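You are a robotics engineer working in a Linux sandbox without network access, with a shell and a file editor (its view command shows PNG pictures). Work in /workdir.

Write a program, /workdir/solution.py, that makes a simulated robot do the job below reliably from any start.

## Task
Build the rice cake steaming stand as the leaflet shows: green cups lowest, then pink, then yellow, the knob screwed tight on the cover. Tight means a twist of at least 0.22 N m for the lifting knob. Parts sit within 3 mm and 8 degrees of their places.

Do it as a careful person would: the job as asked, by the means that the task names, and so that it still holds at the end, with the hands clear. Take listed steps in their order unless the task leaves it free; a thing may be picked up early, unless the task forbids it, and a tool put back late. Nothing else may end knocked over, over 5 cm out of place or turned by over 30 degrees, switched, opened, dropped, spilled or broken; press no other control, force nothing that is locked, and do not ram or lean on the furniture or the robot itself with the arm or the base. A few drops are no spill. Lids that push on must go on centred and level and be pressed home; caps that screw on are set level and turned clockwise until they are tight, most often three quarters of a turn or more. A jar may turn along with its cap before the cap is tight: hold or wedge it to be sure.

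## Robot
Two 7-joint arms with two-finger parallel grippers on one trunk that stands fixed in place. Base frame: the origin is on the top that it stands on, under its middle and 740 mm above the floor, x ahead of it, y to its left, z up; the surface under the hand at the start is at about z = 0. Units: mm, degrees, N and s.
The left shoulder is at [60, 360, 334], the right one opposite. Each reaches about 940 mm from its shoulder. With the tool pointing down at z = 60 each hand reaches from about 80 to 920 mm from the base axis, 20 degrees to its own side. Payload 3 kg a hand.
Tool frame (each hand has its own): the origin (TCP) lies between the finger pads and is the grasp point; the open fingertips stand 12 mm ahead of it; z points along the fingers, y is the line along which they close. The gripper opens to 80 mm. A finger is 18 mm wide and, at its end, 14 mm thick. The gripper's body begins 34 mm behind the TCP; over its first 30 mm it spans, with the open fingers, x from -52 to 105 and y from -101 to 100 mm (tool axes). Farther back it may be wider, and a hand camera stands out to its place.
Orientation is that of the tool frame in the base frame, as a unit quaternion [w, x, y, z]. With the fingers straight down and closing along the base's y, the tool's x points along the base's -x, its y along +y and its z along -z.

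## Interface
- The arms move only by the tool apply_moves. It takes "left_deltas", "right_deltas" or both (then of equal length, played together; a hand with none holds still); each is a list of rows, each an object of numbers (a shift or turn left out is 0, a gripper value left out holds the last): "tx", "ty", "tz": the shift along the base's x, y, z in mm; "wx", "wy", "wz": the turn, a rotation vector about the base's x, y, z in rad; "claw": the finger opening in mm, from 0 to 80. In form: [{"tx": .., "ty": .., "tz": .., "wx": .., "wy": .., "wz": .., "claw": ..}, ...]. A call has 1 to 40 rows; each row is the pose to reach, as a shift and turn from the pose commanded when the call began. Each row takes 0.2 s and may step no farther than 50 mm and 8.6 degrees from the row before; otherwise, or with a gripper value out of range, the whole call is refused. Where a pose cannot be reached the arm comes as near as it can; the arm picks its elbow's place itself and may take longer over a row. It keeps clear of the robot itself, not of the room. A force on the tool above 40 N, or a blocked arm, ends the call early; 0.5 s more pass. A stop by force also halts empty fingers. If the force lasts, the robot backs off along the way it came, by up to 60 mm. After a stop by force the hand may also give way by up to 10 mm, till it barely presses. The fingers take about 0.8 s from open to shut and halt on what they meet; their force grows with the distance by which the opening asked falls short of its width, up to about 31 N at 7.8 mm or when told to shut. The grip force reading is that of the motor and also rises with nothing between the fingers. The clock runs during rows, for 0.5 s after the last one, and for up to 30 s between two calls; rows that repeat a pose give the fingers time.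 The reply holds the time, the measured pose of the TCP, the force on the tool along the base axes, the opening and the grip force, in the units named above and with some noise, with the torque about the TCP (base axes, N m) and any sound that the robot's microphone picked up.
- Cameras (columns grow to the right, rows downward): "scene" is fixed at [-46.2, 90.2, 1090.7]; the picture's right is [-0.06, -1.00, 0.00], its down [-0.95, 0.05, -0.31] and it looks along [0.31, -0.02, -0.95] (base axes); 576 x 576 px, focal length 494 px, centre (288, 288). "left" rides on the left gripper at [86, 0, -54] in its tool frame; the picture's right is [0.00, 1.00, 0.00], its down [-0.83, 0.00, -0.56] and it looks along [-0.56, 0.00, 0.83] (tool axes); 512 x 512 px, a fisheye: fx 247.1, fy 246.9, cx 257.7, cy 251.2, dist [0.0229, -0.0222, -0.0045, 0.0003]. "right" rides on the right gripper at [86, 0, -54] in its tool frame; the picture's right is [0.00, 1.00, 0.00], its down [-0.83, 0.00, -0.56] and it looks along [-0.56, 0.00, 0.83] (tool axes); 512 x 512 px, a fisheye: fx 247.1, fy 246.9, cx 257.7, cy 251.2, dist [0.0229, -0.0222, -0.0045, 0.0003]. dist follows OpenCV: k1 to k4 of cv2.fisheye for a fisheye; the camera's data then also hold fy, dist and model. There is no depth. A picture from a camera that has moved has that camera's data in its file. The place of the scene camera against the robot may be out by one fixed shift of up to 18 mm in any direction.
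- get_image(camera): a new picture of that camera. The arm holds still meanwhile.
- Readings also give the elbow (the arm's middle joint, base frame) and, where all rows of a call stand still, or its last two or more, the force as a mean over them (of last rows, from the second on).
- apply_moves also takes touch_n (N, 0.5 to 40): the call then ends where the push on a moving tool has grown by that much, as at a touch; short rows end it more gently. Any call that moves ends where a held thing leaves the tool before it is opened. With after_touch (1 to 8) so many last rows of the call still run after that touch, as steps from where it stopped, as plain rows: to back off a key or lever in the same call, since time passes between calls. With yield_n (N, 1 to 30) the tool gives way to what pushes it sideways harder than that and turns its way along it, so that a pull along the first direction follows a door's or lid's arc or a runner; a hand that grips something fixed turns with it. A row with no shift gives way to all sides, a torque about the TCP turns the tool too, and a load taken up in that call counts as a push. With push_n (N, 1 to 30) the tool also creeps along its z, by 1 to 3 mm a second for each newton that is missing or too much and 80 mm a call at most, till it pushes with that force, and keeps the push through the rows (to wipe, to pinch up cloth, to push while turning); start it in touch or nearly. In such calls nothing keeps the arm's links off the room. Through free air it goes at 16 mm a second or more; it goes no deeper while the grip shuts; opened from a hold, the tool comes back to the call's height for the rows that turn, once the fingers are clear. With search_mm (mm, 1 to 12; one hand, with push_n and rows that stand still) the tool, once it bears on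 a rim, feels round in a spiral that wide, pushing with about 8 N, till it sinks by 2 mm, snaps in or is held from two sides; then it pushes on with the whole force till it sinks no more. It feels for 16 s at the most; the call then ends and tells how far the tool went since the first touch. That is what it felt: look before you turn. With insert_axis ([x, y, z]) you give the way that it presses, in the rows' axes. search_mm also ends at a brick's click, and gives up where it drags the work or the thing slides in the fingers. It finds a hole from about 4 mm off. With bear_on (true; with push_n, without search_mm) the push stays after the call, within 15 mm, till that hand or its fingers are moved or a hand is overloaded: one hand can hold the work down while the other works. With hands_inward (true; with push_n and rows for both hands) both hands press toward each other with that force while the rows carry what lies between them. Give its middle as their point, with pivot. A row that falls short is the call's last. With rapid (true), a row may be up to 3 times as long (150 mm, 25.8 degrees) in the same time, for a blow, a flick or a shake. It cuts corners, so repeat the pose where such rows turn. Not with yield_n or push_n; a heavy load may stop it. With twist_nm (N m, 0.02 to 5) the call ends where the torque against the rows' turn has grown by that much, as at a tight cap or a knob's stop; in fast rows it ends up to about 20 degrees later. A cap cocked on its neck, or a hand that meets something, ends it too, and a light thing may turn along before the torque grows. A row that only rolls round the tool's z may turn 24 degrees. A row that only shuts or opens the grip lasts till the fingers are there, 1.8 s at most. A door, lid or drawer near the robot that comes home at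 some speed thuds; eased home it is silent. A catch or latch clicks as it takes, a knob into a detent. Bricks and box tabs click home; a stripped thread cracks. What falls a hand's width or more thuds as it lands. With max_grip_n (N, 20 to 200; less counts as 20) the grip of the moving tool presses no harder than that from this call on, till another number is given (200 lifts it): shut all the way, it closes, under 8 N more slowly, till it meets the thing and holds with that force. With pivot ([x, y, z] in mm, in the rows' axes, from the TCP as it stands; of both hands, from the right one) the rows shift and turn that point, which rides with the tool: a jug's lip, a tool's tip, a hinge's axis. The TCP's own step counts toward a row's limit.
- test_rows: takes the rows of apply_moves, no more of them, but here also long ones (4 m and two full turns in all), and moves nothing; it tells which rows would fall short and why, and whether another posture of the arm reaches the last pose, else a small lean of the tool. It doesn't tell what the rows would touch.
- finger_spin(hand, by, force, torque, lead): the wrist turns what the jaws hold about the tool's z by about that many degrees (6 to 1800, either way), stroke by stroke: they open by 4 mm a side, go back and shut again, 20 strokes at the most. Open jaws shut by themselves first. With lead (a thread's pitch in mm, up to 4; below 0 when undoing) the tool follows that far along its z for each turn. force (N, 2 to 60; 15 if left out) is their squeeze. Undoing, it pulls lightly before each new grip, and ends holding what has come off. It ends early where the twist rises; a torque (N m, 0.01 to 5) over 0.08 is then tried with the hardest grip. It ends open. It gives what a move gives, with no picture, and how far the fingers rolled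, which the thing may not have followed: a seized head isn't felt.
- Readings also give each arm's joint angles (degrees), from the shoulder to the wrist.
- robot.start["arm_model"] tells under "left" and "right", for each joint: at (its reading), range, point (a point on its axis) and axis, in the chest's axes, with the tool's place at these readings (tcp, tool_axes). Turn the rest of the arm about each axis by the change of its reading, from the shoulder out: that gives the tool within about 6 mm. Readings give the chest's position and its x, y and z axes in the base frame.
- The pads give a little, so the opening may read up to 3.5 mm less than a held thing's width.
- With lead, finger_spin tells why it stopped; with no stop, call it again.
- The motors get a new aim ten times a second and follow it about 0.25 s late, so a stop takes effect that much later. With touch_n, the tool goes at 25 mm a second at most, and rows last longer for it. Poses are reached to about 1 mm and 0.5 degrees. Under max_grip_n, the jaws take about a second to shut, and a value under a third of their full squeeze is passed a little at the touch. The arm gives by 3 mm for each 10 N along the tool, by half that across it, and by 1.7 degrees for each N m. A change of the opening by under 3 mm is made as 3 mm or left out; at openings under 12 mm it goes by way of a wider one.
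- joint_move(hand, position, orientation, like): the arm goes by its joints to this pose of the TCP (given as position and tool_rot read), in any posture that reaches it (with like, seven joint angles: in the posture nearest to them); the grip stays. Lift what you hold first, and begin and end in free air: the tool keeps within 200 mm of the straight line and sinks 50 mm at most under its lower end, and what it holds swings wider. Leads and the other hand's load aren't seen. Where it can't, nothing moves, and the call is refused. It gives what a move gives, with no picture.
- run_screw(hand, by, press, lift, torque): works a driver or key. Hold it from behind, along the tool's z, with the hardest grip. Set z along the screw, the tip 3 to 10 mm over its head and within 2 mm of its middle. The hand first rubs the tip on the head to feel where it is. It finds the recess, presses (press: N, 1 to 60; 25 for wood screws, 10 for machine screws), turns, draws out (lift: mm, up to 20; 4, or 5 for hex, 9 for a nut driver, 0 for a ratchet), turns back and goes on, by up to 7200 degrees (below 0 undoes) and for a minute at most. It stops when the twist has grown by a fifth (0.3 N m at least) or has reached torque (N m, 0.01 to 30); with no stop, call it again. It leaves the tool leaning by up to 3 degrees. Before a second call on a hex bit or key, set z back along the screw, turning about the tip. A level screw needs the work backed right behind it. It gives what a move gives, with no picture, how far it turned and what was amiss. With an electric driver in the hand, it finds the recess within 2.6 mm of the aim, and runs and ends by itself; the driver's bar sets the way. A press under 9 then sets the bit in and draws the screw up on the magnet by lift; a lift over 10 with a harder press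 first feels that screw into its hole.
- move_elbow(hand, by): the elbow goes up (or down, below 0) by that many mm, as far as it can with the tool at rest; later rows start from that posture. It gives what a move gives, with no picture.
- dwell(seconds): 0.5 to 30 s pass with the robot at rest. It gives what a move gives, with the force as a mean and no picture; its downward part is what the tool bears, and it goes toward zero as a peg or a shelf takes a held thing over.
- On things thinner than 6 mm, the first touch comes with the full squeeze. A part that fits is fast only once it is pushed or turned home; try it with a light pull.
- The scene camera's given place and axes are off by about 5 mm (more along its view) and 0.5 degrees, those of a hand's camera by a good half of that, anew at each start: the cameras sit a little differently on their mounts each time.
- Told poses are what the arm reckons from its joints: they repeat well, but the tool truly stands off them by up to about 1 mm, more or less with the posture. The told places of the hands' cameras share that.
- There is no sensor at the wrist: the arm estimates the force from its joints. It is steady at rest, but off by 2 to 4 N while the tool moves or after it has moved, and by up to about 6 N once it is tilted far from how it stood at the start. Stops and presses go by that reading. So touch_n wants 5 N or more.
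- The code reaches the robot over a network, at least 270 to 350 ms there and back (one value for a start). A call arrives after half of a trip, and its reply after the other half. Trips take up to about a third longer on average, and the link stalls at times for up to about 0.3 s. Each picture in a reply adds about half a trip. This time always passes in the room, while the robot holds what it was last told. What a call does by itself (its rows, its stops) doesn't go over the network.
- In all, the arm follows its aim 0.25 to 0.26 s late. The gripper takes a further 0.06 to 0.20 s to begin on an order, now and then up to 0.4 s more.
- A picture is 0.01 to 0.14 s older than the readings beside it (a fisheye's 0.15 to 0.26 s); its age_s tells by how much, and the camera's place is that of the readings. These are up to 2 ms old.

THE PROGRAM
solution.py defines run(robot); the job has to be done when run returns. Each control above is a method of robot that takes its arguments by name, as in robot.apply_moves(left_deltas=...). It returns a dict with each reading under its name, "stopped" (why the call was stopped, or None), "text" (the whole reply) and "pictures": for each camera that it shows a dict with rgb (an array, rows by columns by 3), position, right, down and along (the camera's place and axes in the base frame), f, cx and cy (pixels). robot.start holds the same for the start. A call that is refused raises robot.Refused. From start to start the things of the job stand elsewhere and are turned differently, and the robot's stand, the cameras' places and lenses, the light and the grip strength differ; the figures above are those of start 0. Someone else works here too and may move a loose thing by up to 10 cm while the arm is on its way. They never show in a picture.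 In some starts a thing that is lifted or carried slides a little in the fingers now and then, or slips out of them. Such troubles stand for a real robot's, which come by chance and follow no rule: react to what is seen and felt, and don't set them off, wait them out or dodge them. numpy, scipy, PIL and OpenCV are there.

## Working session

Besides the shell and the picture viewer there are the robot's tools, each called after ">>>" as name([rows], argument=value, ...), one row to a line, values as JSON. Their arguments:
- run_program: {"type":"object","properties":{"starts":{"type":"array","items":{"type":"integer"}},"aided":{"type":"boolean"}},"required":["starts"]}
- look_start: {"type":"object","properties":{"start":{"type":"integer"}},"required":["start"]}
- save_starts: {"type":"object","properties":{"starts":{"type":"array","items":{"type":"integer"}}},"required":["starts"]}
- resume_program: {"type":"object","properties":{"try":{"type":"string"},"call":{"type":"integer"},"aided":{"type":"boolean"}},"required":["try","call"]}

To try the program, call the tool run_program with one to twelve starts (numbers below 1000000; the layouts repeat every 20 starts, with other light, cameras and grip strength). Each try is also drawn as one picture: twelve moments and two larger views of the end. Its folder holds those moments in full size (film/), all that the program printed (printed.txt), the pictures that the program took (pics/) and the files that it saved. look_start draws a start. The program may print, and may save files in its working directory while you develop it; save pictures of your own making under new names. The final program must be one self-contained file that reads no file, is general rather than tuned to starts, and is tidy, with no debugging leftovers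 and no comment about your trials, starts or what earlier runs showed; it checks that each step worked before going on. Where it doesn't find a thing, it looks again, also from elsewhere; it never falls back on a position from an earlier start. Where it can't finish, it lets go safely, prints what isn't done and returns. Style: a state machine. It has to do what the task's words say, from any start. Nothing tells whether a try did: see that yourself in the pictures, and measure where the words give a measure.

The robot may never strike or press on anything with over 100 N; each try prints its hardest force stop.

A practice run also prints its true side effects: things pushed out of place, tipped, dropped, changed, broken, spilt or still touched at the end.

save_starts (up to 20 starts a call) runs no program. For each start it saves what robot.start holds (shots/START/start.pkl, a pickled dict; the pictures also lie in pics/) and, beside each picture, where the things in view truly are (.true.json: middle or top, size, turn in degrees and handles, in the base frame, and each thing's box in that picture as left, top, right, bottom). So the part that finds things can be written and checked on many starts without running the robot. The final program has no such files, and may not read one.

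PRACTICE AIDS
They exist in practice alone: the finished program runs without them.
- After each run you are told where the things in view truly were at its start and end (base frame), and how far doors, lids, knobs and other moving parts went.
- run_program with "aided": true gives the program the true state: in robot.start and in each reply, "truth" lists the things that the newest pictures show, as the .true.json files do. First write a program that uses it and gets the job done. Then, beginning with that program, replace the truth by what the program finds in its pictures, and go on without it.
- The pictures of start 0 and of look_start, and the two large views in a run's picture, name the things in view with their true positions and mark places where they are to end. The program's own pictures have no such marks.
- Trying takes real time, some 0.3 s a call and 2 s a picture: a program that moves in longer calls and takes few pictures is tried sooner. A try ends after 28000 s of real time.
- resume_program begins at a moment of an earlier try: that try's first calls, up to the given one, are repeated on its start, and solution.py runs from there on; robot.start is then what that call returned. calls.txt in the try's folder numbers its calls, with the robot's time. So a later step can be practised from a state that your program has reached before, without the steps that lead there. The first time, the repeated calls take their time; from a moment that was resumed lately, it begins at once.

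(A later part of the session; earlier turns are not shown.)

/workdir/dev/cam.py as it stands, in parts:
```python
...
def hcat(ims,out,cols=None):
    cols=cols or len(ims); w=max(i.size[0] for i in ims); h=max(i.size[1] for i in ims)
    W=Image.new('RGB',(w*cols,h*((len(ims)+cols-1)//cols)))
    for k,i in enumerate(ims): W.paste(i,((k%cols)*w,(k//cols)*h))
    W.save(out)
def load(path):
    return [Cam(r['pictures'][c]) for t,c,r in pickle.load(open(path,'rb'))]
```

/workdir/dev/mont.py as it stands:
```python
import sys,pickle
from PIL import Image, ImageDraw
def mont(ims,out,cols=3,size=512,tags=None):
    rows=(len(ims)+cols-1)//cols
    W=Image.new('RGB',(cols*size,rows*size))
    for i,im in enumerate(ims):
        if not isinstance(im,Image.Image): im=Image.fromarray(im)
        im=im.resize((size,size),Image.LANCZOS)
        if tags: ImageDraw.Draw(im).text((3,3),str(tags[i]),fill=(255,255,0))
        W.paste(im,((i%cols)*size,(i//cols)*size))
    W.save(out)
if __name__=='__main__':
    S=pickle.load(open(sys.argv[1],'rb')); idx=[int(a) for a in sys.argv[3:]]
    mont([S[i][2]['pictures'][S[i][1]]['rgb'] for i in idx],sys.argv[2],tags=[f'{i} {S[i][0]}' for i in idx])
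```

```bash
cd /workdir/runs/007_start0 && grep -v "^snap" printed.txt | sed -E 's/\[[^]]*\] \[\] F/F/; s/None \[[^]]*\] \[/[/' | cut -c1-170 | head -66; python3 /workdir/dev/mont.py shots.pkl /tmp/a.png 0 1 2 3 4 6 10 12 16
```

```text
grip left 50 50.1 0.1 [547.3, 169.1, 324.8] [0.2, 0.0, -0.2] 1.1 []
jgo left [512.5 480.5 120. ] err [0.1 0.7 0.3] 0.12 [-16.3, 9.4, 1.3, 143.6, -0.4, 27.1, -72.9] F [0.7, -0.8, 1.3] t 4.4 2.5
go left [512.5 480.5  56. ] err [ 0.  -0.5 -0.5] 0.12 None F [1.6, -0.5, 1.1] t 5.8 1.3
grip left 0 21.6 30.8 [512.3, 479.9, 55.6] [1.8, -0.6, 1.5] 7.3 []
go left [512.5 480.5 130. ] err [-0.6  0.   0. ] 0.11 None F [1.9, -0.4, -1.4] t 8.6 2.6
jgo left [420 330 150] err [43.1 49.6 -2.9] 12.05 stopped (left hand): the held thing left the tool; the commanded pose is now the measured one [  2.3 -10.6   2.7 163.1  
jgo left [400 250 280] err [-0.6  0.   0.1] 0.27 [14.6, -30.7, 3.4, 157.0, 2.2, 53.5, -73.7] F [3.0, -1.3, 0.4] t 12.0 1.1
jgo left [303.7 100.8 280. ] err [-0.2 -0.3 -0.1] 0.18 [41.2, -31.0, 5.8, 157.1, 3.5, 53.6, -45.8] F [2.5, 1.4, 1.4] t 13.8 1.3
go left [303.7 100.8 246. ] err [-0.2  0.1  0.2] 0.14 None F [1.2, -1.5, 2.1] t 15.1 0.8
go left [303.7 100.8 169. ] err [ 0.7  0.3 40.3] 0.14 stopped in row 10 (left hand): the force on the tool changed by as much as was asked; the commanded pose now lies on
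     ["stopped in row 10 (left hand): the force on the tool changed by as much as was asked; the commanded pose now lies on the row's line, as far along as the tool got"]
grip left 40 40.0 0.1 [304.5, 101.1, 209.3] [0.7, 0.3, 1.7] 19.6 []
go left [303.7 100.8 280. ] err [-0.2 -0.2  0.8] 0.3 None F [2.1, 0.1, -1.5] t 20.8 0.8
jgo left [420 330 200] err [0.2 0.3 0.3] 0.16 [4.1, -19.4, 0.6, 161.4, 0.4, 38.2, -85.6] F [1.1, -2.1, 0.3] t 23.5 1.4
grip left 50 50.1 0.0 [420.3, 330.1, 200.3] [1.1, -2.0, 0.3] 24.8 []
jgo left [293.4 268.8 120. ] err [-0.3  0.3  0.3] 0.27 [80.0, 7.9, -64.2, 152.5, -162.7, -24.9, 90.3] F [2.4, -2.6, 0.3] t 30.0 3.2
go left [293.4 268.8  56. ] err [ 0.1  0.3 -0.2] 0.6 None F [1.5, 0.6, 2.6] t 31.4 1.1
grip left 0 21.6 31.0 [293.5, 268.8, 56.1] [1.3, -0.3, 2.1] 32.9 []
go left [293.4 268.8 130. ] err [0.5 0.1 0.2] 0.14 None F [1.0, 0.4, -2.1] t 34.2 2.4
refused left [420 330 150] [ 33. -12. -31. 163. -13.  28. -76.] it found no way there; nothing moved
refused left [400 250 280] [ 52. -36. -34. 156. -23.  57. -54.] it found no way there; nothing moved
refused left [304. 101. 280.] [ 82. -37. -35. 156. -24.  58. -24.] it found no way there; nothing moved
go left [303.7 100.8 246. ] err [ -8.1 121.7 -86. ] 0.26 None F [1.6, 0.9, -1.6] t 37.0 2.3
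     ['left hand out of reach, approached as far as the arm can: row 4 (row 4: joint 5, 6 at its end (1 is at the shoulder); short by 19.0 mm and 0.0 degrees)']
go left [303.7 100.8 169. ] err [-5.1 92.3 -6.5] 1.49 None F [0.8, 1.7, -1.7] t 39.3 2.9
     ['left hand out of reach, approached as far as the arm can: row 7 (row 7: joint 5, 6 at its end (1 is at the shoulder); short by 4.0 mm and 1.0 degrees)']
grip left 40 40.6 0.0 [298.6, 193.0, 162.4] [1.4, 1.9, -0.3] 40.7 ['heard: thud']
go left [303.7 100.8 280. ] err [  -5.1   92.3 -117.6] 0.0 None F [1.4, 1.9, -0.3] t 41.8 0.8
     ['left hand out of reach, approached as far as the arm can: row 1 (row 1: joint 5, 6 at its end (1 is at the shoulder); short by 37.0 mm and 0.0 degrees)']
jgo left [420 330 200] err [ 0.  -0.1  0. ] 0.36 [32.8, -22.3, -31.1, 161.3, -18.0, 39.2, -72.4] F [2.7, -0.8, 0.8] t 47.6 3.6
grip left 50 50.4 0.0 [420.2, 330.1, 199.9] [2.7, -1.3, -0.4] 48.9 []
jgo left [235.4 471.7 120. ] err [-0.3 -0.3  0.1] 0.2 [52.1, -11.3, -74.8, 161.4, 152.5, -24.0, 31.4] F [2.9, -0.7, 1.0] t 53.9 3.2
go left [235.4 471.7  56. ] err [ 0.4  0.2 -0.4] 0.15 None F [0.7, -0.6, 1.0] t 55.5 1.1
grip left 0 21.6 31.1 [235.5, 471.7, 56.0] [1.5, 0.6, 4.0] 57.0 []
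go left [235.4 471.7 130. ] err [-0.4 -0.6 -8.8] 0.2 stopped in row 2 (left hand): the held thing left the tool; the commanded pose is now the measured one F [2.3, -1.2, 
     ['stopped in row 2 (left hand): the held thing left the tool; the commanded pose is now the measured one']
jgo left [420 330 150] err [0.5 0.  0. ] 0.2 [30.9, -11.8, -28.8, 162.8, -12.3, 28.2, -76.7] F [2.2, -0.2, 2.3] t 64.1 3.3
jgo left [400 250 280] err [-0.1  0.6  0. ] 0.3 [33.8, -31.7, -16.1, 156.8, -10.4, 54.2, -63.8] F [1.5, -0.4, 0.4] t 65.8 1.2
jgo left [303.7 100.8 280. ] err [-0.1 -0.2  0.2] 0.23 [55.7, -31.2, -9.0, 157.0, -6.0, 53.8, -38.3] F [3.3, -0.7, 1.4] t 67.5 1.0
go left [303.7 100.8 246. ] err [-0.1  0.7 -0.3] 0.32 None F [2.2, -1.0, 0.4] t 68.8 0.8
go left [303.7 100.8 169. ] err [ 0.3  0.  40.4] 0.16 stopped in row 10 (left hand): the force on the tool changed by as much as was asked; the commanded pose now lies on
     ["stopped in row 10 (left hand): the force on the tool changed by as much as was asked; the commanded pose now lies on the row's line, as far along as the tool got"]
grip left 40 40.0 0.0 [303.9, 100.8, 209.3] [1.2, -1.3, 3.2] 73.0 []
go left [303.7 100.8 280. ] err [ 0.1 -0.2  0.1] 0.0 None F [0.7, -0.4, -1.2] t 74.3 0.8
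jgo left [420 330 200] err [-0.2  0.1 -0.3] 0.14 [16.7, -19.9, -13.3, 161.5, -7.1, 38.2, -80.1] F [1.6, -2.2, 0.8] t 77.0 1.4
jgo left [561.  219.7  89.6] err [ 0.4 -0.3 -0.5] 0.23 [18.0, 22.6, -2.7, 126.4, 5.0, 40.1, -17.6] F [0.5, -0.5, 2.5] t 79.5 1.5
go left [551.3 219.9  29.4] err [-0.2  0.3  1. ] 0.17 None F [-0.1, -2.2, 1.3] t 81.0 0.8
grip left 0 21.6 31.2 [551.1, 220.2, 29.9] [0.1, -1.8, 1.1] 82.3 []
go left [548.3 220.  290.6] err [-0.7  0.1 -0.4] 0.16 None F [1.2, 0.3, -1.8] t 84.3 3.4
jgo left [303.7 100.8 280. ] err [-0.5 -0.3 -0.3] 0.23 [45.3, -30.9, 1.6, 157.2, 1.2, 53.5, -44.3] F [4.5, -1.3, -1.6] t 86.9 2.6
go left [303.7 100.8 222. ] err [ 0.1  0.4 -0.1] 0.16 None F [-1.3, -0.1, -1.2] t 88.4 1.7
go left [303.7 100.8 184. ] err [0.7 0.1 0.6] 0.32 None F [0.9, -1.8, 1.3] t 90.9 3.5
grip left 40 40.6 0.0 [304.4, 101.0, 184.1] [0.3, -0.6, 2.8] 92.2 ['heard: thud']
go left [303.7 100.8 280. ] err [-0.7 -0.5  1. ] 0.0 None F [0.7, 0.0, -0.8] t 93.6 0.8
jgo left [420 330 200] err [-0.4  0.2 -0.6] 0.27 [3.9, -19.4, 1.0, 161.6, 0.3, 37.9, -85.5] F [0.4, -2.3, 2.0] t 96.4 1.4
   TRUTH {'name': 'drip cover', 'centre': [305.0, 100.0, 47.0], 'size': [146.0, 146.0, 22.0], 'yaw': -90.0, 'tilt': 0, 'foot_top_z': [36.0, 58.0]}
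grip left 50 50.4 0.1 [419.7, 330.2, 199.8] [1.4, -3.2, 2.4] 98.3 []
jgo left [473.4  52.4 110. ] err [-0.2 -0.3  0.1] 0.28 [33.6, 16.7, 3.0, 134.3, -1.9, 29.3, -1.9] F [2.2, 0.4, -0.1] t 101.3 1.7
[]
go left [473.4  52.4  36. ] err [0.2 0.2 0.3] 0.35 None F [0.8, -0.3, 2.3] t 103.3 1.0
grip left 0 32.2 30.9 [473.4, 52.8, 36.0] [1.0, 0.3, 2.3] 105.3 []
go left [473.4  52.4 260. ] err [-0.4  0.   0. ] 0.11 None F [1.6, -0.9, -0.1] t 107.2 3.1
jgo left [303.7 100.8 250. ] err [-0.2 -0.1  0.2] 0.16 [41.6, -27.7, 5.6, 159.5, 3.5, 48.1, -45.6] F [2.3, -0.6, -0.6] t 109.8 2.0
go left [303.7 100.8 228. ] err [ 0.   0.  -0.2] 0.0 None F [0.0, -0.3, 2.6] t 111.8 1.4
go left [303.7 100.8 208. ] err [0.5 0.5 9.9] 0.11 stopped in row 11 (left hand): the force on the tool changed by as much as was asked; the commanded pose now lies on th
     ["stopped in row 11 (left hand): the force on the tool changed by as much as was asked; the commanded pose now lies on the row's line, as far along as the tool got"]
```

View /tmp/a.png

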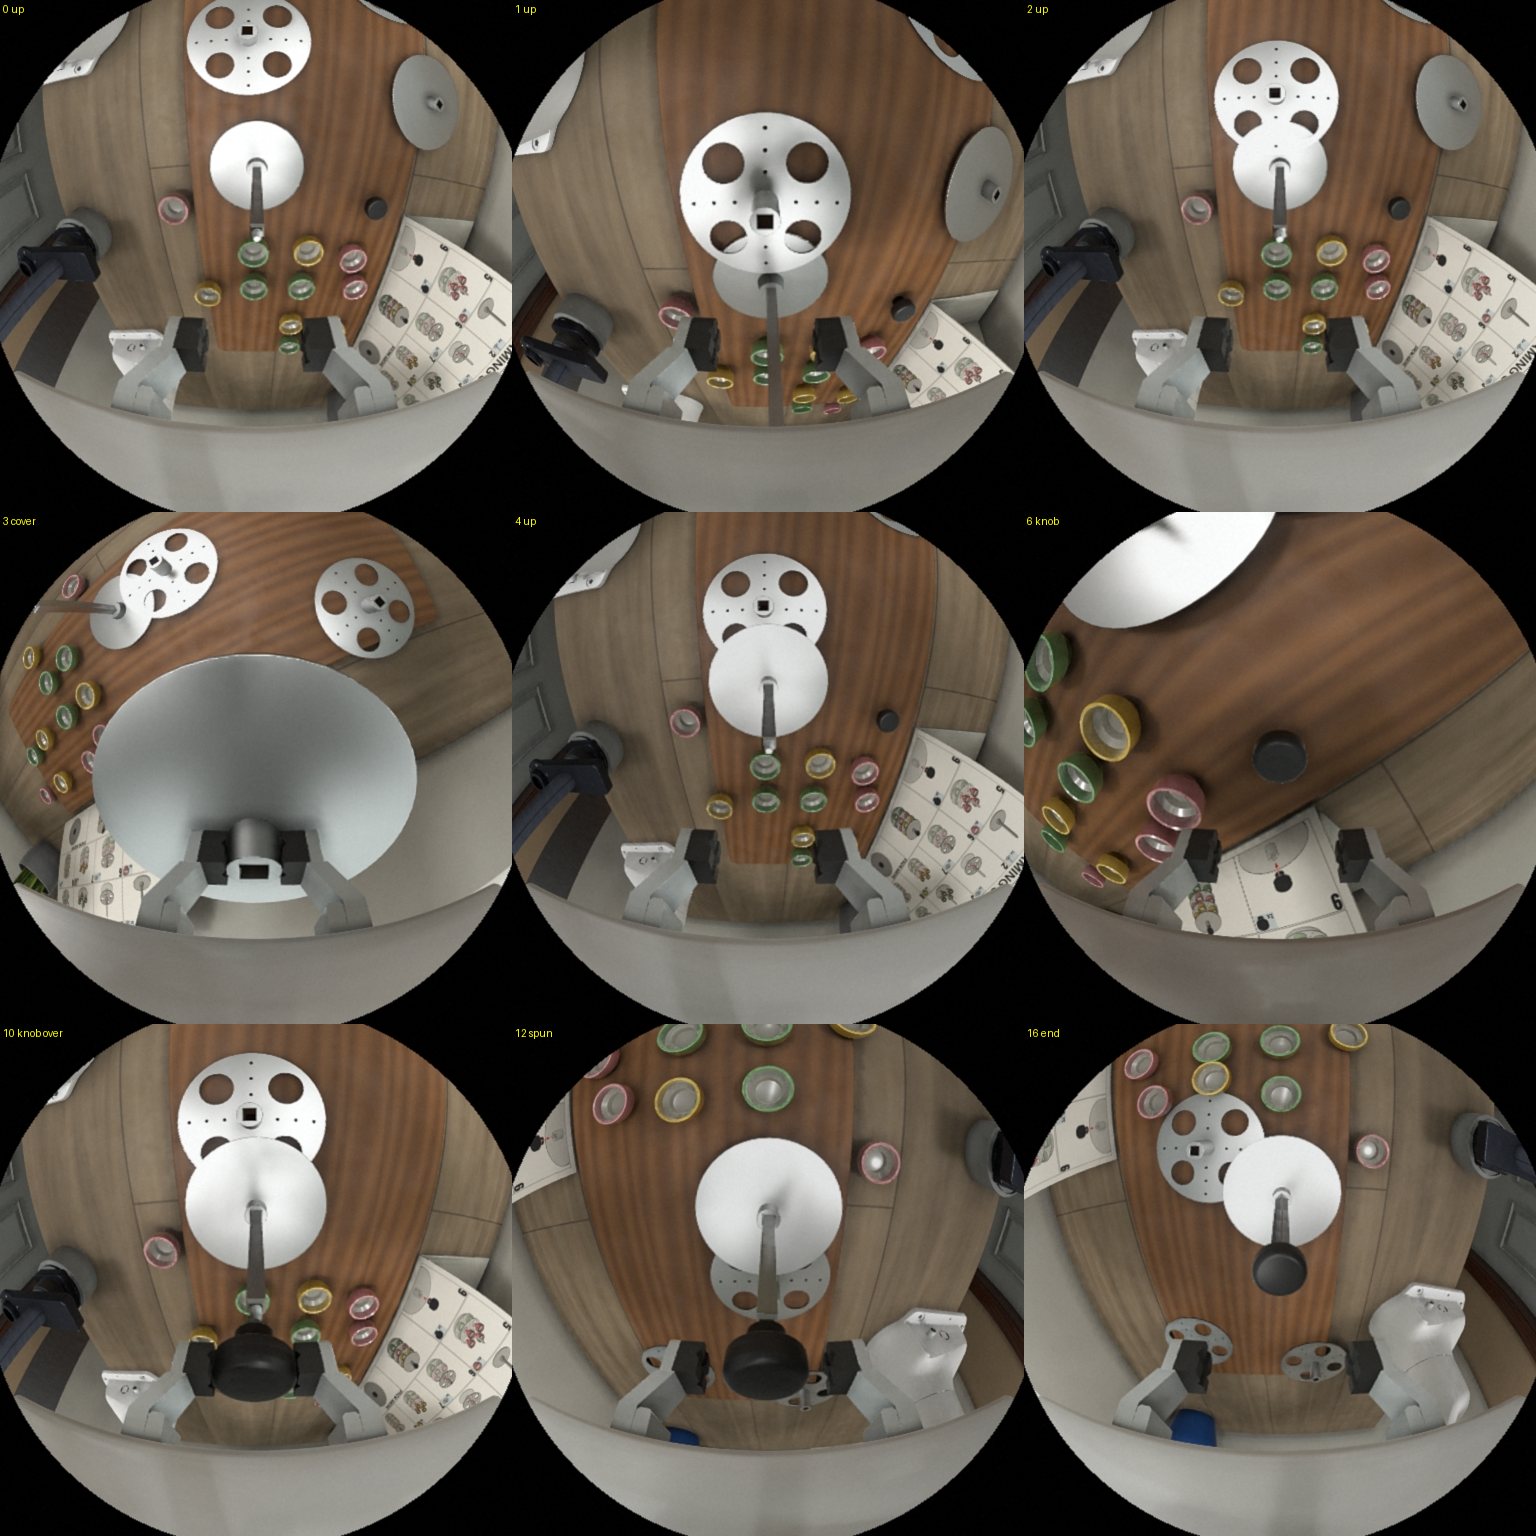

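```bash
cd /workdir; ls; ls dev runs; cat dev/ik.py; cat dev/mini.py; cat dev/cam.py; cat dev/meas.py
```

```text
dev
pics
runs
shots
solution.py
start0
dev:
cam.py
ik.py
kin.py
m1.py
m2.py
m3.py
m4.py
meas.py
mini.py
mont.py

runs:
002_start4
003_start0
004_start0
005_start0
006_start0
007_start0
import numpy as np
LIM=np.array([[-164,164],[-99,99],[-164,164],[6,174],[-164,164],[-33,179],[-209,119.]])
SH={'left':np.array([60,360,334.]),'right':np.array([60,-360,334.])}
MIR={'left':np.array([-1,1,-1,1,-1,1,-1.]),'right':np.ones(7)}
def rz(a):
    a=np.asarray(a,float);c,s=np.cos(a),np.sin(a);o=np.zeros_like(a)
    return np.stack([c,-s,o,s,c,o,o,o,o+1],-1).reshape(a.shape+(3,3))
def ry(a):
    a=np.asarray(a,float);c,s=np.cos(a),np.sin(a);o=np.zeros_like(a)
    return np.stack([c,o,s,o,o+1,o,-s,o,c],-1).reshape(a.shape+(3,3))
def fk(h,q):
    q=np.radians(np.asarray(q,float)*MIR[h])
    R=rz(q[...,0])@ry(q[...,1]); a=SH[h]+R@[0,0,316.]
    R=R@rz(q[...,2]); e=a+R@[82.5,0,0]
    R=R@ry(q[...,3]); w=e+R@[-82.5,0,384.]
    R=R@rz(q[...,4])@ry(q[...,5]); f=w+R@[-88,0,107.]
    R=R@rz(q[...,6])
    return f+R@[0,0,100.],R,e,w
def ik(h,p,R,q7=np.arange(-208,119,2.)):
    m=MIR[h]; a7=np.radians(q7*m[6])
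    R6=R@rz(-a7); W=p-R[:,2]*100-R6@[-88,0,107.]
    v6=np.einsum('nji,nj->ni',R6,SH[h]-W); d2=(v6**2).sum(1)
    l1,l2=np.hypot(82.5,316),np.hypot(82.5,384)
    with np.errstate(invalid='ignore'):
        q4=np.arccos((d2-l1*l1-l2*l2)/(2*l1*l2))+np.arctan2(82.5,316)+np.arctan2(82.5,384)
        v4=ry(-q4)@[-82.5,0,-316.]+[82.5,0,-384.]
        ph=np.arctan2(-v6[:,0],v6[:,2]); dl=np.arccos(v4[:,2]/np.hypot(v6[:,0],v6[:,2]))
    out=[]
    for q6 in (ph+dl,ph-dl):
        u=np.einsum('nij,nj->ni',ry(q6),v6)
        q5=np.arctan2(v4[:,1],v4[:,0])-np.arctan2(u[:,1],u[:,0])
        R3=R6@ry(-q6)@rz(-q5)@ry(-q4)
        for s in (1,-1):
            q2=s*np.arccos(np.clip(R3[:,2,2],-1,1))
            q1=np.arctan2(s*R3[:,1,2],s*R3[:,0,2]); q3=np.arctan2(s*R3[:,2,1],-s*R3[:,2,0])
            q=np.degrees(np.stack([q1,q2,q3,q4,q5,q6,a7],1))*m
            q[:,:6]=(q[:,:6]+180)%360-180
            out.append(q)
    q=np.concatenate(out)
    return q[np.all((q>=LIM[:,0])&(q<=LIM[:,1]),1)]
import numpy as np, pickle, os, time
from scipy.spatial.transform import Rotation as Rot

def quat_R(q): return Rot.from_quat([q[1],q[2],q[3],q[0]]).as_matrix()
def Rz(a): return Rot.from_euler('z',a,degrees=True).as_matrix()
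def Ry(a): return Rot.from_euler('y',a,degrees=True).as_matrix()
def Rx(a): return Rot.from_euler('x',a,degrees=True).as_matrix()
DOWN=np.diag([-1.,1,-1])
def tool(yaw=0,lean=0):
    # lean>0: fingers point forward (along the heading), wrist back
    return Rz(yaw)@Ry(-lean)@DOWN
class Rig:
    def __init__(s,robot):
        s.r=robot; s.last=robot.start; s.shots=[]
    def pose(s,h): return np.array(s.last[h+'_position'],float),quat_R(s.last[h+'_tool_rot'])
    def go(s,h,p,R=None,claw=None,step=45,ang=8,**kw):
        p0,R0=s.pose(h)
        if R is None: R=R0
        d=np.array(p,float)-p0; w=Rot.from_matrix(R@R0.T).as_rotvec()
        n=max(1,int(np.ceil(max(np.linalg.norm(d)/step,np.degrees(np.linalg.norm(w))/ang))))
        rows=[]
        for i in range(1,n+1):
            f=i/n
            row=dict(tx=d[0]*f,ty=d[1]*f,tz=d[2]*f,wx=w[0]*f,wy=w[1]*f,wz=w[2]*f)
            row={k:float(v) for k,v in row.items()}
            if claw is not None: row['claw']=claw
            rows.append(row)
        t=time.time()
        s.last=s.r.apply_moves(**{h+'_deltas':rows},**kw)
        p1,R1=s.pose(h)
        print('go',h,np.round(p,1),'err',np.round(p1-p,1),round(np.degrees(Rot.from_matrix(R1@R.T).magnitude()),2),s.last['stopped'],s.last[h+'_joint angles'],list(s.last.get('pictures',{})),'F',s.last[h+'_wrist_force'],'t',s.last['clock'],round(time.time()-t,1))
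        return s.last
    def snap(s,c,tag=''):
        t=time.time()
        r=s.r.get_image(camera=c)
        s.shots.append((tag,c,r))
        if 'left_position' in r: s.last=r
        print('snap',c,tag,round(time.time()-t,1))
        return r
    def view(s,h,target,dist,yaw,lean):
        R=tool(yaw,lean)
        along=R@np.array([-.56,0,.83]); cam=np.array(target,float)-dist*along
        p=cam-R@np.array([86,0,-54.])
        s.go(h,p,R); return s.snap(h,f'{target} {dist} {yaw} {lean}')
    def save(s,name='shots.pkl'):
        pickle.dump(s.shots,open(name,'wb'))
def R_quat(R):
    x,y,z,w=Rot.from_matrix(R).as_quat(); return [float(w),float(x),float(y),float(z)]
def best_q(h,p,R,q0):
    Q=ik(h,np.array(p,float),R)
    if len(Q)==0: return None
    mg=np.minimum(Q-LIM[:,0],LIM[:,1]-Q).min(1); _,_,e,w=fk(h,Q)
    c=np.abs(Q-q0).sum(1)*0.15+3*np.maximum(0,20-mg)-0.3*e[:,2]+2*np.maximum(0,abs(Q[:,2])-35)
    return Q[np.argmin(c)]
def jgo(s,h,p,R,q=None):
    if q is None: q=best_q(h,p,R,np.array(s.last[h+'_joint angles']))
    if q is None: print('no ik',h,p); return None
    t=time.time()
    try: s.last=s.r.joint_move(hand=h,position=[float(v) for v in p],orientation=R_quat(R),like=[float(v) for v in q])
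    except s.r.Refused as e:
        print('refused',h,np.round(p),np.round(q),e); return None
    p1,R1=s.pose(h)
    print('jgo',h,np.round(p,1),'err',np.round(p1-p,1),round(np.degrees(Rot.from_matrix(R1@R.T).magnitude()),2),s.last['stopped'],np.round(q,1),s.last[h+'_joint angles'],'F',s.last[h+'_wrist_force'],'t',s.last['clock'],round(time.time()-t,1))
    return s.last
Rig.jgo=jgo
def jview(s,h,target,dist,yaw,lean):
    R=tool(yaw,lean)
    along=R@np.array([-.56,0,.83]); cam=np.array(target,float)-dist*along
    p=cam-R@np.array([86,0,-54.])
    if s.jgo(h,p,R): return s.snap(h,f'{target} {dist} {yaw} {lean}')
Rig.jview=jview
def extra(r):
    return [l for l in r['text'].split('\n') if not l.startswith(('clock','left_','right_','chest','left joints','right joints','truth'))]
def grip(s,h,w,**kw):
    s.last=s.r.apply_moves(**{h+'_deltas':[dict(claw=w)]},**kw)
    print('grip',h,w,s.last[h+'_finger_gap'],s.last[h+'_finger_force'],s.last[h+'_position'],s.last[h+'_wrist_force'],s.last['clock'],extra(s.last))
Rig.grip=grip
def tr(s,name,near=None):
    r=s.r.get_image(camera='scene'); s.shots.append(('scene','scene',r))
    for t in r.get('truth',[]):
        if name in t['name'] and (near is None or np.hypot(t['centre'][0]-near[0],t['centre'][1]-near[1])<90): print('   TRUTH',t)
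Rig.tr=tr
_go=Rig.go
def go2(s,*a,**k):
    r=_go(s,*a,**k); e=extra(r)
    if e: print('    ',e)
    return r
Rig.go=go2
import numpy as np, cv2, pickle
from PIL import Image, ImageDraw
class Cam:
    def __init__(s,p):
        s.rgb=p['rgb']; s.c=np.array(p['position'],float)
        u,_,v=np.linalg.svd(np.array([p['right'],p['down'],p['along']],float).T); s.R=u@v
        s.f=np.array([p['f'],p.get('fy',p['f'])]); s.pp=np.array([p['cx'],p['cy']],float)
        s.k=np.array(p['dist']) if p.get('model')=='fisheye' else None
    def proj(s,P):
        v=(np.asarray(P,float)-s.c)@s.R
        if s.k is None: return v[...,:2]/v[...,2:]*s.f+s.pp-0.5
        r=np.hypot(v[...,0],v[...,1])+1e-9; t=np.arctan2(r,v[...,2]); t2=t*t
        td=t*(1+t2*(s.k[0]+t2*(s.k[1]+t2*(s.k[2]+t2*s.k[3]))))
        return v[...,:2]*(td/r)[...,None]*s.f+s.pp-0.5
    def ray(s,uv):
        m=(np.asarray(uv,float)+0.5-s.pp)/s.f
        if s.k is None: d=np.concatenate([m,np.ones_like(m[...,:1])],-1)
        else:
            td=np.hypot(m[...,0],m[...,1])+1e-9; t=td.copy()
            for _ in range(8):
                t2=t*t; t=td/(1+t2*(s.k[0]+t2*(s.k[1]+t2*(s.k[2]+t2*s.k[3]))))
            d=np.concatenate([m*(np.sin(t)/td)[...,None],np.cos(t)[...,None]],-1)
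        d=d@s.R.T
        return d/np.linalg.norm(d,axis=-1,keepdims=True)
def plane_view(cam,o,ex,ey,xr,yr,scale=4,grid=10):
    xs=np.arange(xr[0],xr[1],1/scale); ys=np.arange(yr[1],yr[0],-1/scale)
    X,Y=np.meshgrid(xs,ys); P=np.array(o)+X[...,None]*np.array(ex)+Y[...,None]*np.array(ey)
    uv=cam.proj(P).astype(np.float32)
    im=Image.fromarray(cv2.remap(cam.rgb,uv[...,0],uv[...,1],cv2.INTER_CUBIC)); d=ImageDraw.Draw(im,'RGBA')
    if grid:
        for x in range(int(np.ceil(xr[0]/grid))*grid,int(xr[1]),grid):
            u=(x-xr[0])*scale; d.line([(u,0),(u,im.size[1])],fill=(0,255,255,60)); d.text((u+1,0),str(x),fill=(255,255,0))
        for y in range(int(np.ceil(yr[0]/grid))*grid,int(yr[1]),grid):
            v=(yr[1]-y)*scale; d.line([(0,v),(im.size[0],v)],fill=(0,255,255,60)); d.text((0,v),str(y),fill=(255,255,0))
    return im
def hcat(ims,out,cols=None):
    cols=cols or len(ims); w=max(i.size[0] for i in ims); h=max(i.size[1] for i in ims)
    W=Image.new('RGB',(w*cols,h*((len(ims)+cols-1)//cols)))
    for k,i in enumerate(ims): W.paste(i,((k%cols)*w,(k//cols)*h))
    W.save(out)
def load(path):
    return [Cam(r['pictures'][c]) for t,c,r in pickle.load(open(path,'rb'))]
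import numpy as np, cv2, pickle, copy
from scipy.spatial.transform import Rotation as Rot
from scipy.optimize import least_squares
from scipy.ndimage import map_coordinates
from cam import *
def quat_R(q): return Rot.from_quat([q[1],q[2],q[3],q[0]]).as_matrix()
def mounted(cam,m):
    c=copy.copy(cam); c.c=cam.c+cam.R@m[:3]; c.R=cam.R@Rot.from_rotvec(np.radians(m[3:])).as_matrix(); return c
def samp(cam,uv):
    if not hasattr(cam,'im'): cam.im=cam.rgb.astype(np.float32)
    sh=uv.shape[:-1]; u=uv.reshape(-1,2)
    return np.stack([map_coordinates(cam.im[...,k],[u[:,1],u[:,0]],order=1,mode='nearest') for k in range(3)],-1).reshape(sh+(3,))
def edges(cam,P,T,reach):
    u=cam.proj(P); t=cam.proj(P+0.1*T)-u; t/=np.linalg.norm(t,axis=1)[:,None]; n=np.c_[t[:,1],-t[:,0]]
    s=np.arange(-reach-1,reach+1.01,0.25)
    prof=sum(samp(cam,u[:,None]+s[None,:,None]*n[:,None]+k*t[:,None]) for k in (-1,0,1))/3
    from scipy.ndimage import gaussian_filter1d
    g=np.linalg.norm(gaussian_filter1d(prof,2.5,axis=1,order=1),axis=2)*4
    i=np.argmax((g*np.exp(-0.5*(s/reach)**2))[:,4:-4],1)+4
    r=np.arange(len(i))
    for _ in range(3): i=np.clip(i+(g[r,np.minimum(i+1,len(s)-1)]>g[r,i])-1*(g[r,i-1]>g[r,i]),1,len(s)-2)
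    a,b,c=g[r,i-1],g[r,i],g[r,i+1]; ok=(b>=a)&(b>=c)&(b>5)
    off=s[i]+0.25*0.5*(a-c)/np.minimum(a-2*b+c,-1e-6)
    ok&=(np.linalg.norm(u-cam.pp,axis=1)<262)&(u.min(1)>3)&(u.max(1)<508)&(u[:,1]<315)
    return u+off[:,None]*n,n,ok
def circle(r,z,cx=0,cy=0,n=72):
    a=np.arange(n)*2*np.pi/n
    return np.c_[cx+r*np.cos(a),cy+r*np.sin(a),np.full(n,z)],np.c_[-np.sin(a),np.cos(a),0*a],np.c_[np.cos(a),np.sin(a),0*a]
def square(h,z,n=5,f=.6):
    P=[];T=[];N=[]
    for k in range(4):
        a=k*np.pi/2; e=np.array([np.cos(a),np.sin(a),0]); t=np.array([-e[1],e[0],0])
        for s in np.linspace(-f,f,n): P.append(e*h+t*h*s+[0,0,z]);T.append(t);N.append(e)
    return np.array(P),np.array(T),np.array(N)
def pose_R(v): return Rot.from_rotvec(np.radians([v[3],v[4],0])).as_matrix()@Rot.from_euler('z',v[5],degrees=True).as_matrix()
def fit(cams,params,free,model,reaches=(6,4,3,2,1.5,1.5),prior={},show=None,verbose=True):
    """model(params,i,eye)->list of (name,P,T,mask)"""
    keys=[(k,j) for k in free for j in (range(len(np.atleast_1d(params[k]))) if free[k] is None else free[k])]
    def unpack(x):
        p={k:np.array(v,float).reshape(-1).copy() for k,v in params.items()}
        for (k,j),v in zip(keys,x): p[k][j]=v
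        return {k:(v if len(v)>1 else v[0]) for k,v in p.items()}
    x=np.array([np.atleast_1d(params[k])[j] for k,j in keys],float); x0=x.copy()
    for reach in reaches:
        p=unpack(x); obs=[]
        for i,c in cams.items():
            cm=mounted(c,p['mount']); M=model(p,i,cm.c)
            if not M: continue
            P=np.concatenate([m[1] for m in M]);T=np.concatenate([m[2] for m in M]);vis=np.concatenate([m[3] for m in M])
            nm=np.concatenate([[m[0]]*len(m[1]) for m in M])
            e,n,ok=edges(cm,P,T,reach); ok&=vis; obs.append((i,e[ok],n[ok],ok,nm[ok],cm.c))
        def res(x):
            p=unpack(x); out=[]
            for i,e,n,ok,nm,eye in obs:
                P=np.concatenate([m[1] for m in model(p,i,eye)])[ok]
                out.append(((mounted(cams[i],p['mount']).proj(P)-e)*n).sum(1))
            out.append([(v-v0)/prior.get(k,100.)*0.3 for (k,j),v,v0 in zip(keys,x,x0)])
            return np.concatenate(out)
        sol=least_squares(res,x,loss='cauchy',f_scale=max(0.3,reach/5),max_nfev=12); x=sol.x
    p=unpack(x); r=res(x); k=0; stats={}; ims=[]
    for i,e,n,ok,nm,eye in obs:
        rr=r[k:k+len(e)]; k+=len(e)
        for a in np.unique(nm): stats.setdefault(str(a),[]).extend(rr[nm==a])
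        if show:
            P=np.concatenate([m[1] for m in model(p,i,eye)])[ok]; u=mounted(cams[i],p['mount']).proj(P)
            lo=u.min(0)-8; sz=(u.max(0)-u.min(0)).max()+16; sc=500/sz
            im=cv2.warpAffine(cams[i].rgb,np.array([[sc,0,-lo[0]*sc],[0,sc,-lo[1]*sc]]),(500,500),flags=cv2.INTER_CUBIC)
            for a,b in zip(u,rr): cv2.circle(im,tuple(np.round((a-lo)*sc).astype(int)),1,(0,255,0) if abs(b)<.5 else (255,0,0),-1)
            ims.append(Image.fromarray(im))
    if show: hcat(ims[:9],show,3)
    if verbose:
        for a,v in stats.items(): print(f'  {a}: n {len(v)} med {np.median(v):.2f} mad {np.median(np.abs(v)):.2f}')
        for k in free: print(k,np.round(p[k],2))
    return p
def clear_of_post(P,eye,r,z0,z1):
    """object-frame points not hidden by the cylinder about z"""
    d=eye-P; t0=np.clip((z0-P[:,2])/d[:,2],0,1); t1=np.clip((z1-P[:,2])/d[:,2],0,1)
    t=np.clip(-(P[:,:2]*d[:,:2]).sum(1)/(d[:,:2]**2).sum(1),t0,t1)
    return np.linalg.norm(P[:,:2]+t[:,None]*d[:,:2],axis=1)>r
```

View /workdir/start0/pics/000_scene.png

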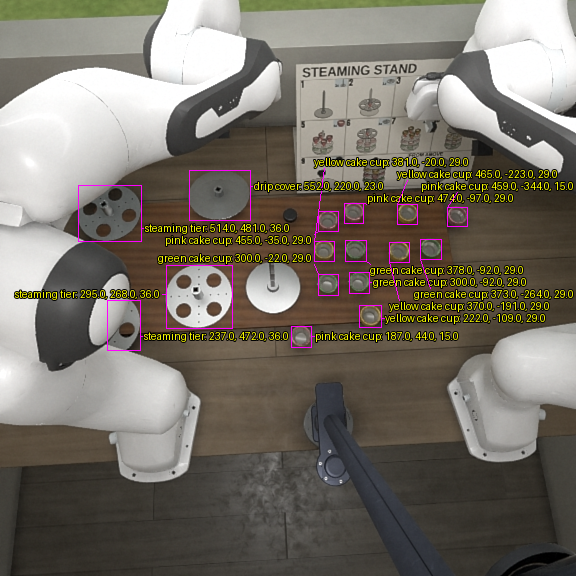

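```bash
cd /workdir; ls pics | head -50; ls shots/0 shots/0/pics; python3 - <<'E'
import pickle
for r in ('003','004','005','007'):
    S=pickle.load(open(f'runs/{r}_start0/shots.pkl','rb'))
    print(r,[(i,t,c) for i,(t,c,_) in enumerate(S)])
E
cat shots/5/pics/*scene.true.json | head -60
```

```text
shots/0:
pics
start.pkl

shots/0/pics:
000_left.json
000_left.png
000_left.true.json
000_right.json
000_right.png
000_right.true.json
000_scene.json
000_scene.png
000_scene.true.json
003 [(0, '', 'scene'), (1, '[590, -120, 130] 230 0 15', 'right'), (2, '[590, -200, 130] 230 0 15', 'right'), (3, '[590, -290, 130] 230 0 15', 'right'), (4, '', 'right'), (5, '', 'left'), (6, '', 'left'), (7, '', 'left'), (8, '', 'left'), (9, '', 'left'), (10, '', 'left'), (11, '', 'left'), (12, '', 'left'), (13, '', 'left'), (14, '', 'left'), (15, '', 'right'), (16, '', 'right'), (17, '', 'right')]
004 [(0, 'gripper side', 'left'), (1, 'gripper side', 'left'), (2, 'gripper back', 'left'), (3, 'gripper back', 'left'), (4, 'claw 20', 'right'), (5, 'claw 0', 'right'), (6, '[295, 113, 190] 130 -45 10', 'left'), (7, '[295, 113, 190] 130 -90 10', 'left'), (8, '[295, 113, 190] 130 -135 10', 'left'), (9, '[295, 113, 190] 130 -170 10', 'left'), (10, '[295, 113, 190] 200 -135 10', 'left'), (11, '[552, 220, 30] 150 0 0', 'left'), (12, '[552, 220, 30] 150 -60 15', 'left'), (13, '[514, 481, 40] 150 0 0', 'left'), (14, '[514, 481, 40] 150 -60 15', 'left'), (15, '[514, 481, 40] 150 -120 15', 'left'), (16, '[478, 50, 25] 140 -90 15', 'left'), (17, '[478, 50, 25] 140 -45 15', 'left'), (18, 'near', 'left'), (19, 'near', 'left'), (20, 'near', 'left'), (21, '[459, -344, 15] 130 0 10', 'right'), (22, '[459, -344, 15] 130 90 25', 'right'), (23, '[459, -344, 15] 150 90 32', 'right')]
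005 [(0, 'above tier', 'left'), (1, 'held', 'left'), (2, 'lifted', 'left'), (3, 'over rod', 'left'), (4, 'over rod', 'left'), (5, 'on rod', 'left'), (6, 'scene', 'scene'), (7, 'released', 'left'), (8, 'up', 'left'), (9, 'scene', 'scene'), (10, 'push', 'left'), (11, 'push', 'left'), (12, 'push', 'left'), (13, 'push', 'left'), (14, 'push', 'left'), (15, 'after', 'left'), (16, 'scene', 'scene')]
007 [(0, 'up', 'left'), (1, 'up', 'left'), (2, 'up', 'left'), (3, 'cover', 'left'), (4, 'up', 'left'), (5, 'scene', 'scene'), (6, 'knob', 'left'), (7, 'at knob', 'left'), (8, 'knob held', 'left'), (9, 'knob over', 'left'), (10, 'knob over', 'left'), (11, 'knob on', 'left'), (12, 'spun', 'left'), (13, 'spun', 'left'), (14, 'spun', 'left'), (15, 'spun', 'left'), (16, 'end', 'left')]
{"time_s": 0.0, "things": [{"name": "steaming tier", "centre": [210.0, 239.0, 35.0], "size": [146.0, 146.0, 44.0], "yaw": -155.0, "tilt": 11, "foot_top_z": [-4.0, 75.0], "box": [123, 347, 200, 424]}, {"name": "green cake cup", "centre": [350.0, -276.0, 29.0], "size": [44.0, 42.0, 30.0], "yaw": 5.0, "tilt": 0, "foot_top_z": [14.0, 44.0], "box": [362, 218, 384, 240]}, {"name": "green cake cup", "centre": [198.0, -173.0, 16.0], "size": [44.0, 42.0, 30.0], "yaw": 45.0, "tilt": 4, "foot_top_z": [-1.0, 33.0], "box": [347, 303, 369, 325]}, {"name": "green cake cup", "centre": [356.0, -606.0, 15.0], "size": [44.0, 42.0, 30.0], "yaw": -70.0, "tilt": 0, "foot_top_z": [0.0, 30.0], "box": [498, 165, 521, 186]}, {"name": "green cake cup", "centre": [182.0, -275.0, 21.0], "size": [44.0, 42.0, 30.0], "yaw": 88.0, "tilt": 90, "foot_top_z": [-6.0, 48.0], "box": [396, 293, 420, 314]}, {"name": "steaming tier", "centre": [453.0, 280.0, 35.0], "size": [146.0, 146.0, 44.0], "yaw": -87.0, "tilt": 10, "foot_top_z": [0.0, 70.0],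 "box": [76, 250, 143, 320]}, {"name": "pink cake cup", "centre": [455.0, -285.0, 29.0], "size": [44.0, 42.0, 30.0], "yaw": -90.0, "tilt": 0, "foot_top_z": [14.0, 44.0], "box": [346, 175, 367, 197]}, {"name": "pink cake cup", "centre": [294.0, -507.0, 29.0], "size": [44.0, 42.0, 30.0], "yaw": 141.0, "tilt": 0, "foot_top_z": [14.0, 44.0], "box": [473, 202, 496, 224]}, {"name": "pink cake cup", "centre": [415.0, -370.0, 29.0], "size": [44.0, 42.0, 30.0], "yaw": 85.0, "tilt": 0, "foot_top_z": [14.0, 44.0], "box": [390, 177, 412, 198]}, {"name": "pink cake cup", "centre": [499.0, -357.0, 29.0], "size": [44.0, 42.0, 30.0], "yaw": 46.0, "tilt": 0, "foot_top_z": [14.0, 44.0], "box": [368, 147, 389, 168]}, {"name": "steaming tier", "centre": [265.0, 34.0, 36.0], "size": [146.0, 146.0, 44.0], "yaw": 179.0, "tilt": 0, "foot_top_z": [14.0, 58.0], "box": [213, 287, 287, 359]}, {"name": "yellow cake cup", "centre": [192.0, -490.0, 19.0], "size": [44.0, 42.0, 30.0], "yaw": 141.0, "tilt": 54, "foot_top_z": [-10.0, 49.0]}, {"name": "yellow cake cup", "centre": [494.0, -454.0, 29.0], "size": [44.0, 42.0, 30.0], "yaw": -154.0, "tilt": 0, "foot_top_z": [14.0, 44.0], "box": [409, 134, 430, 155]}, {"name": "yellow cake cup", "centre": [471.0, -561.0, 29.0], "size": [44.0, 42.0, 30.0], "yaw": -115.0, "tilt": 0, "foot_top_z": [14.0, 44.0], "box": [457, 126, 479, 147]}, {"name": "yellow cake cup", "centre": [347.0, -426.0, 29.0], "size": [44.0, 42.0, 30.0], "yaw": -10.0, "tilt": 0, "foot_top_z": [14.0, 44.0], "box": [427, 194, 450, 216]}, {"name": "drip cover", "centre": [527.0, 27.0, 25.0], "size": [146.0, 146.0, 22.0], "yaw": 180.0, "tilt": 0, "foot_top_z": [14.0, 36.0], "box": [175, 181, 244, 244]}]}
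```

```bash
cd /workdir/dev; python3 - <<'E'
import pickle,numpy as np
from PIL import Image
from cam import *
S=pickle.load(open('../runs/003_start0/shots.pkl','rb'))
ims=[Image.fromarray(S[i][2]['pictures'][S[i][1]]['rgb']).resize((768,768),Image.BICUBIC) for i in (1,2,3)]
hcat(ims[:2],'/tmp/a.png')
E
```

```text
(no output)
```

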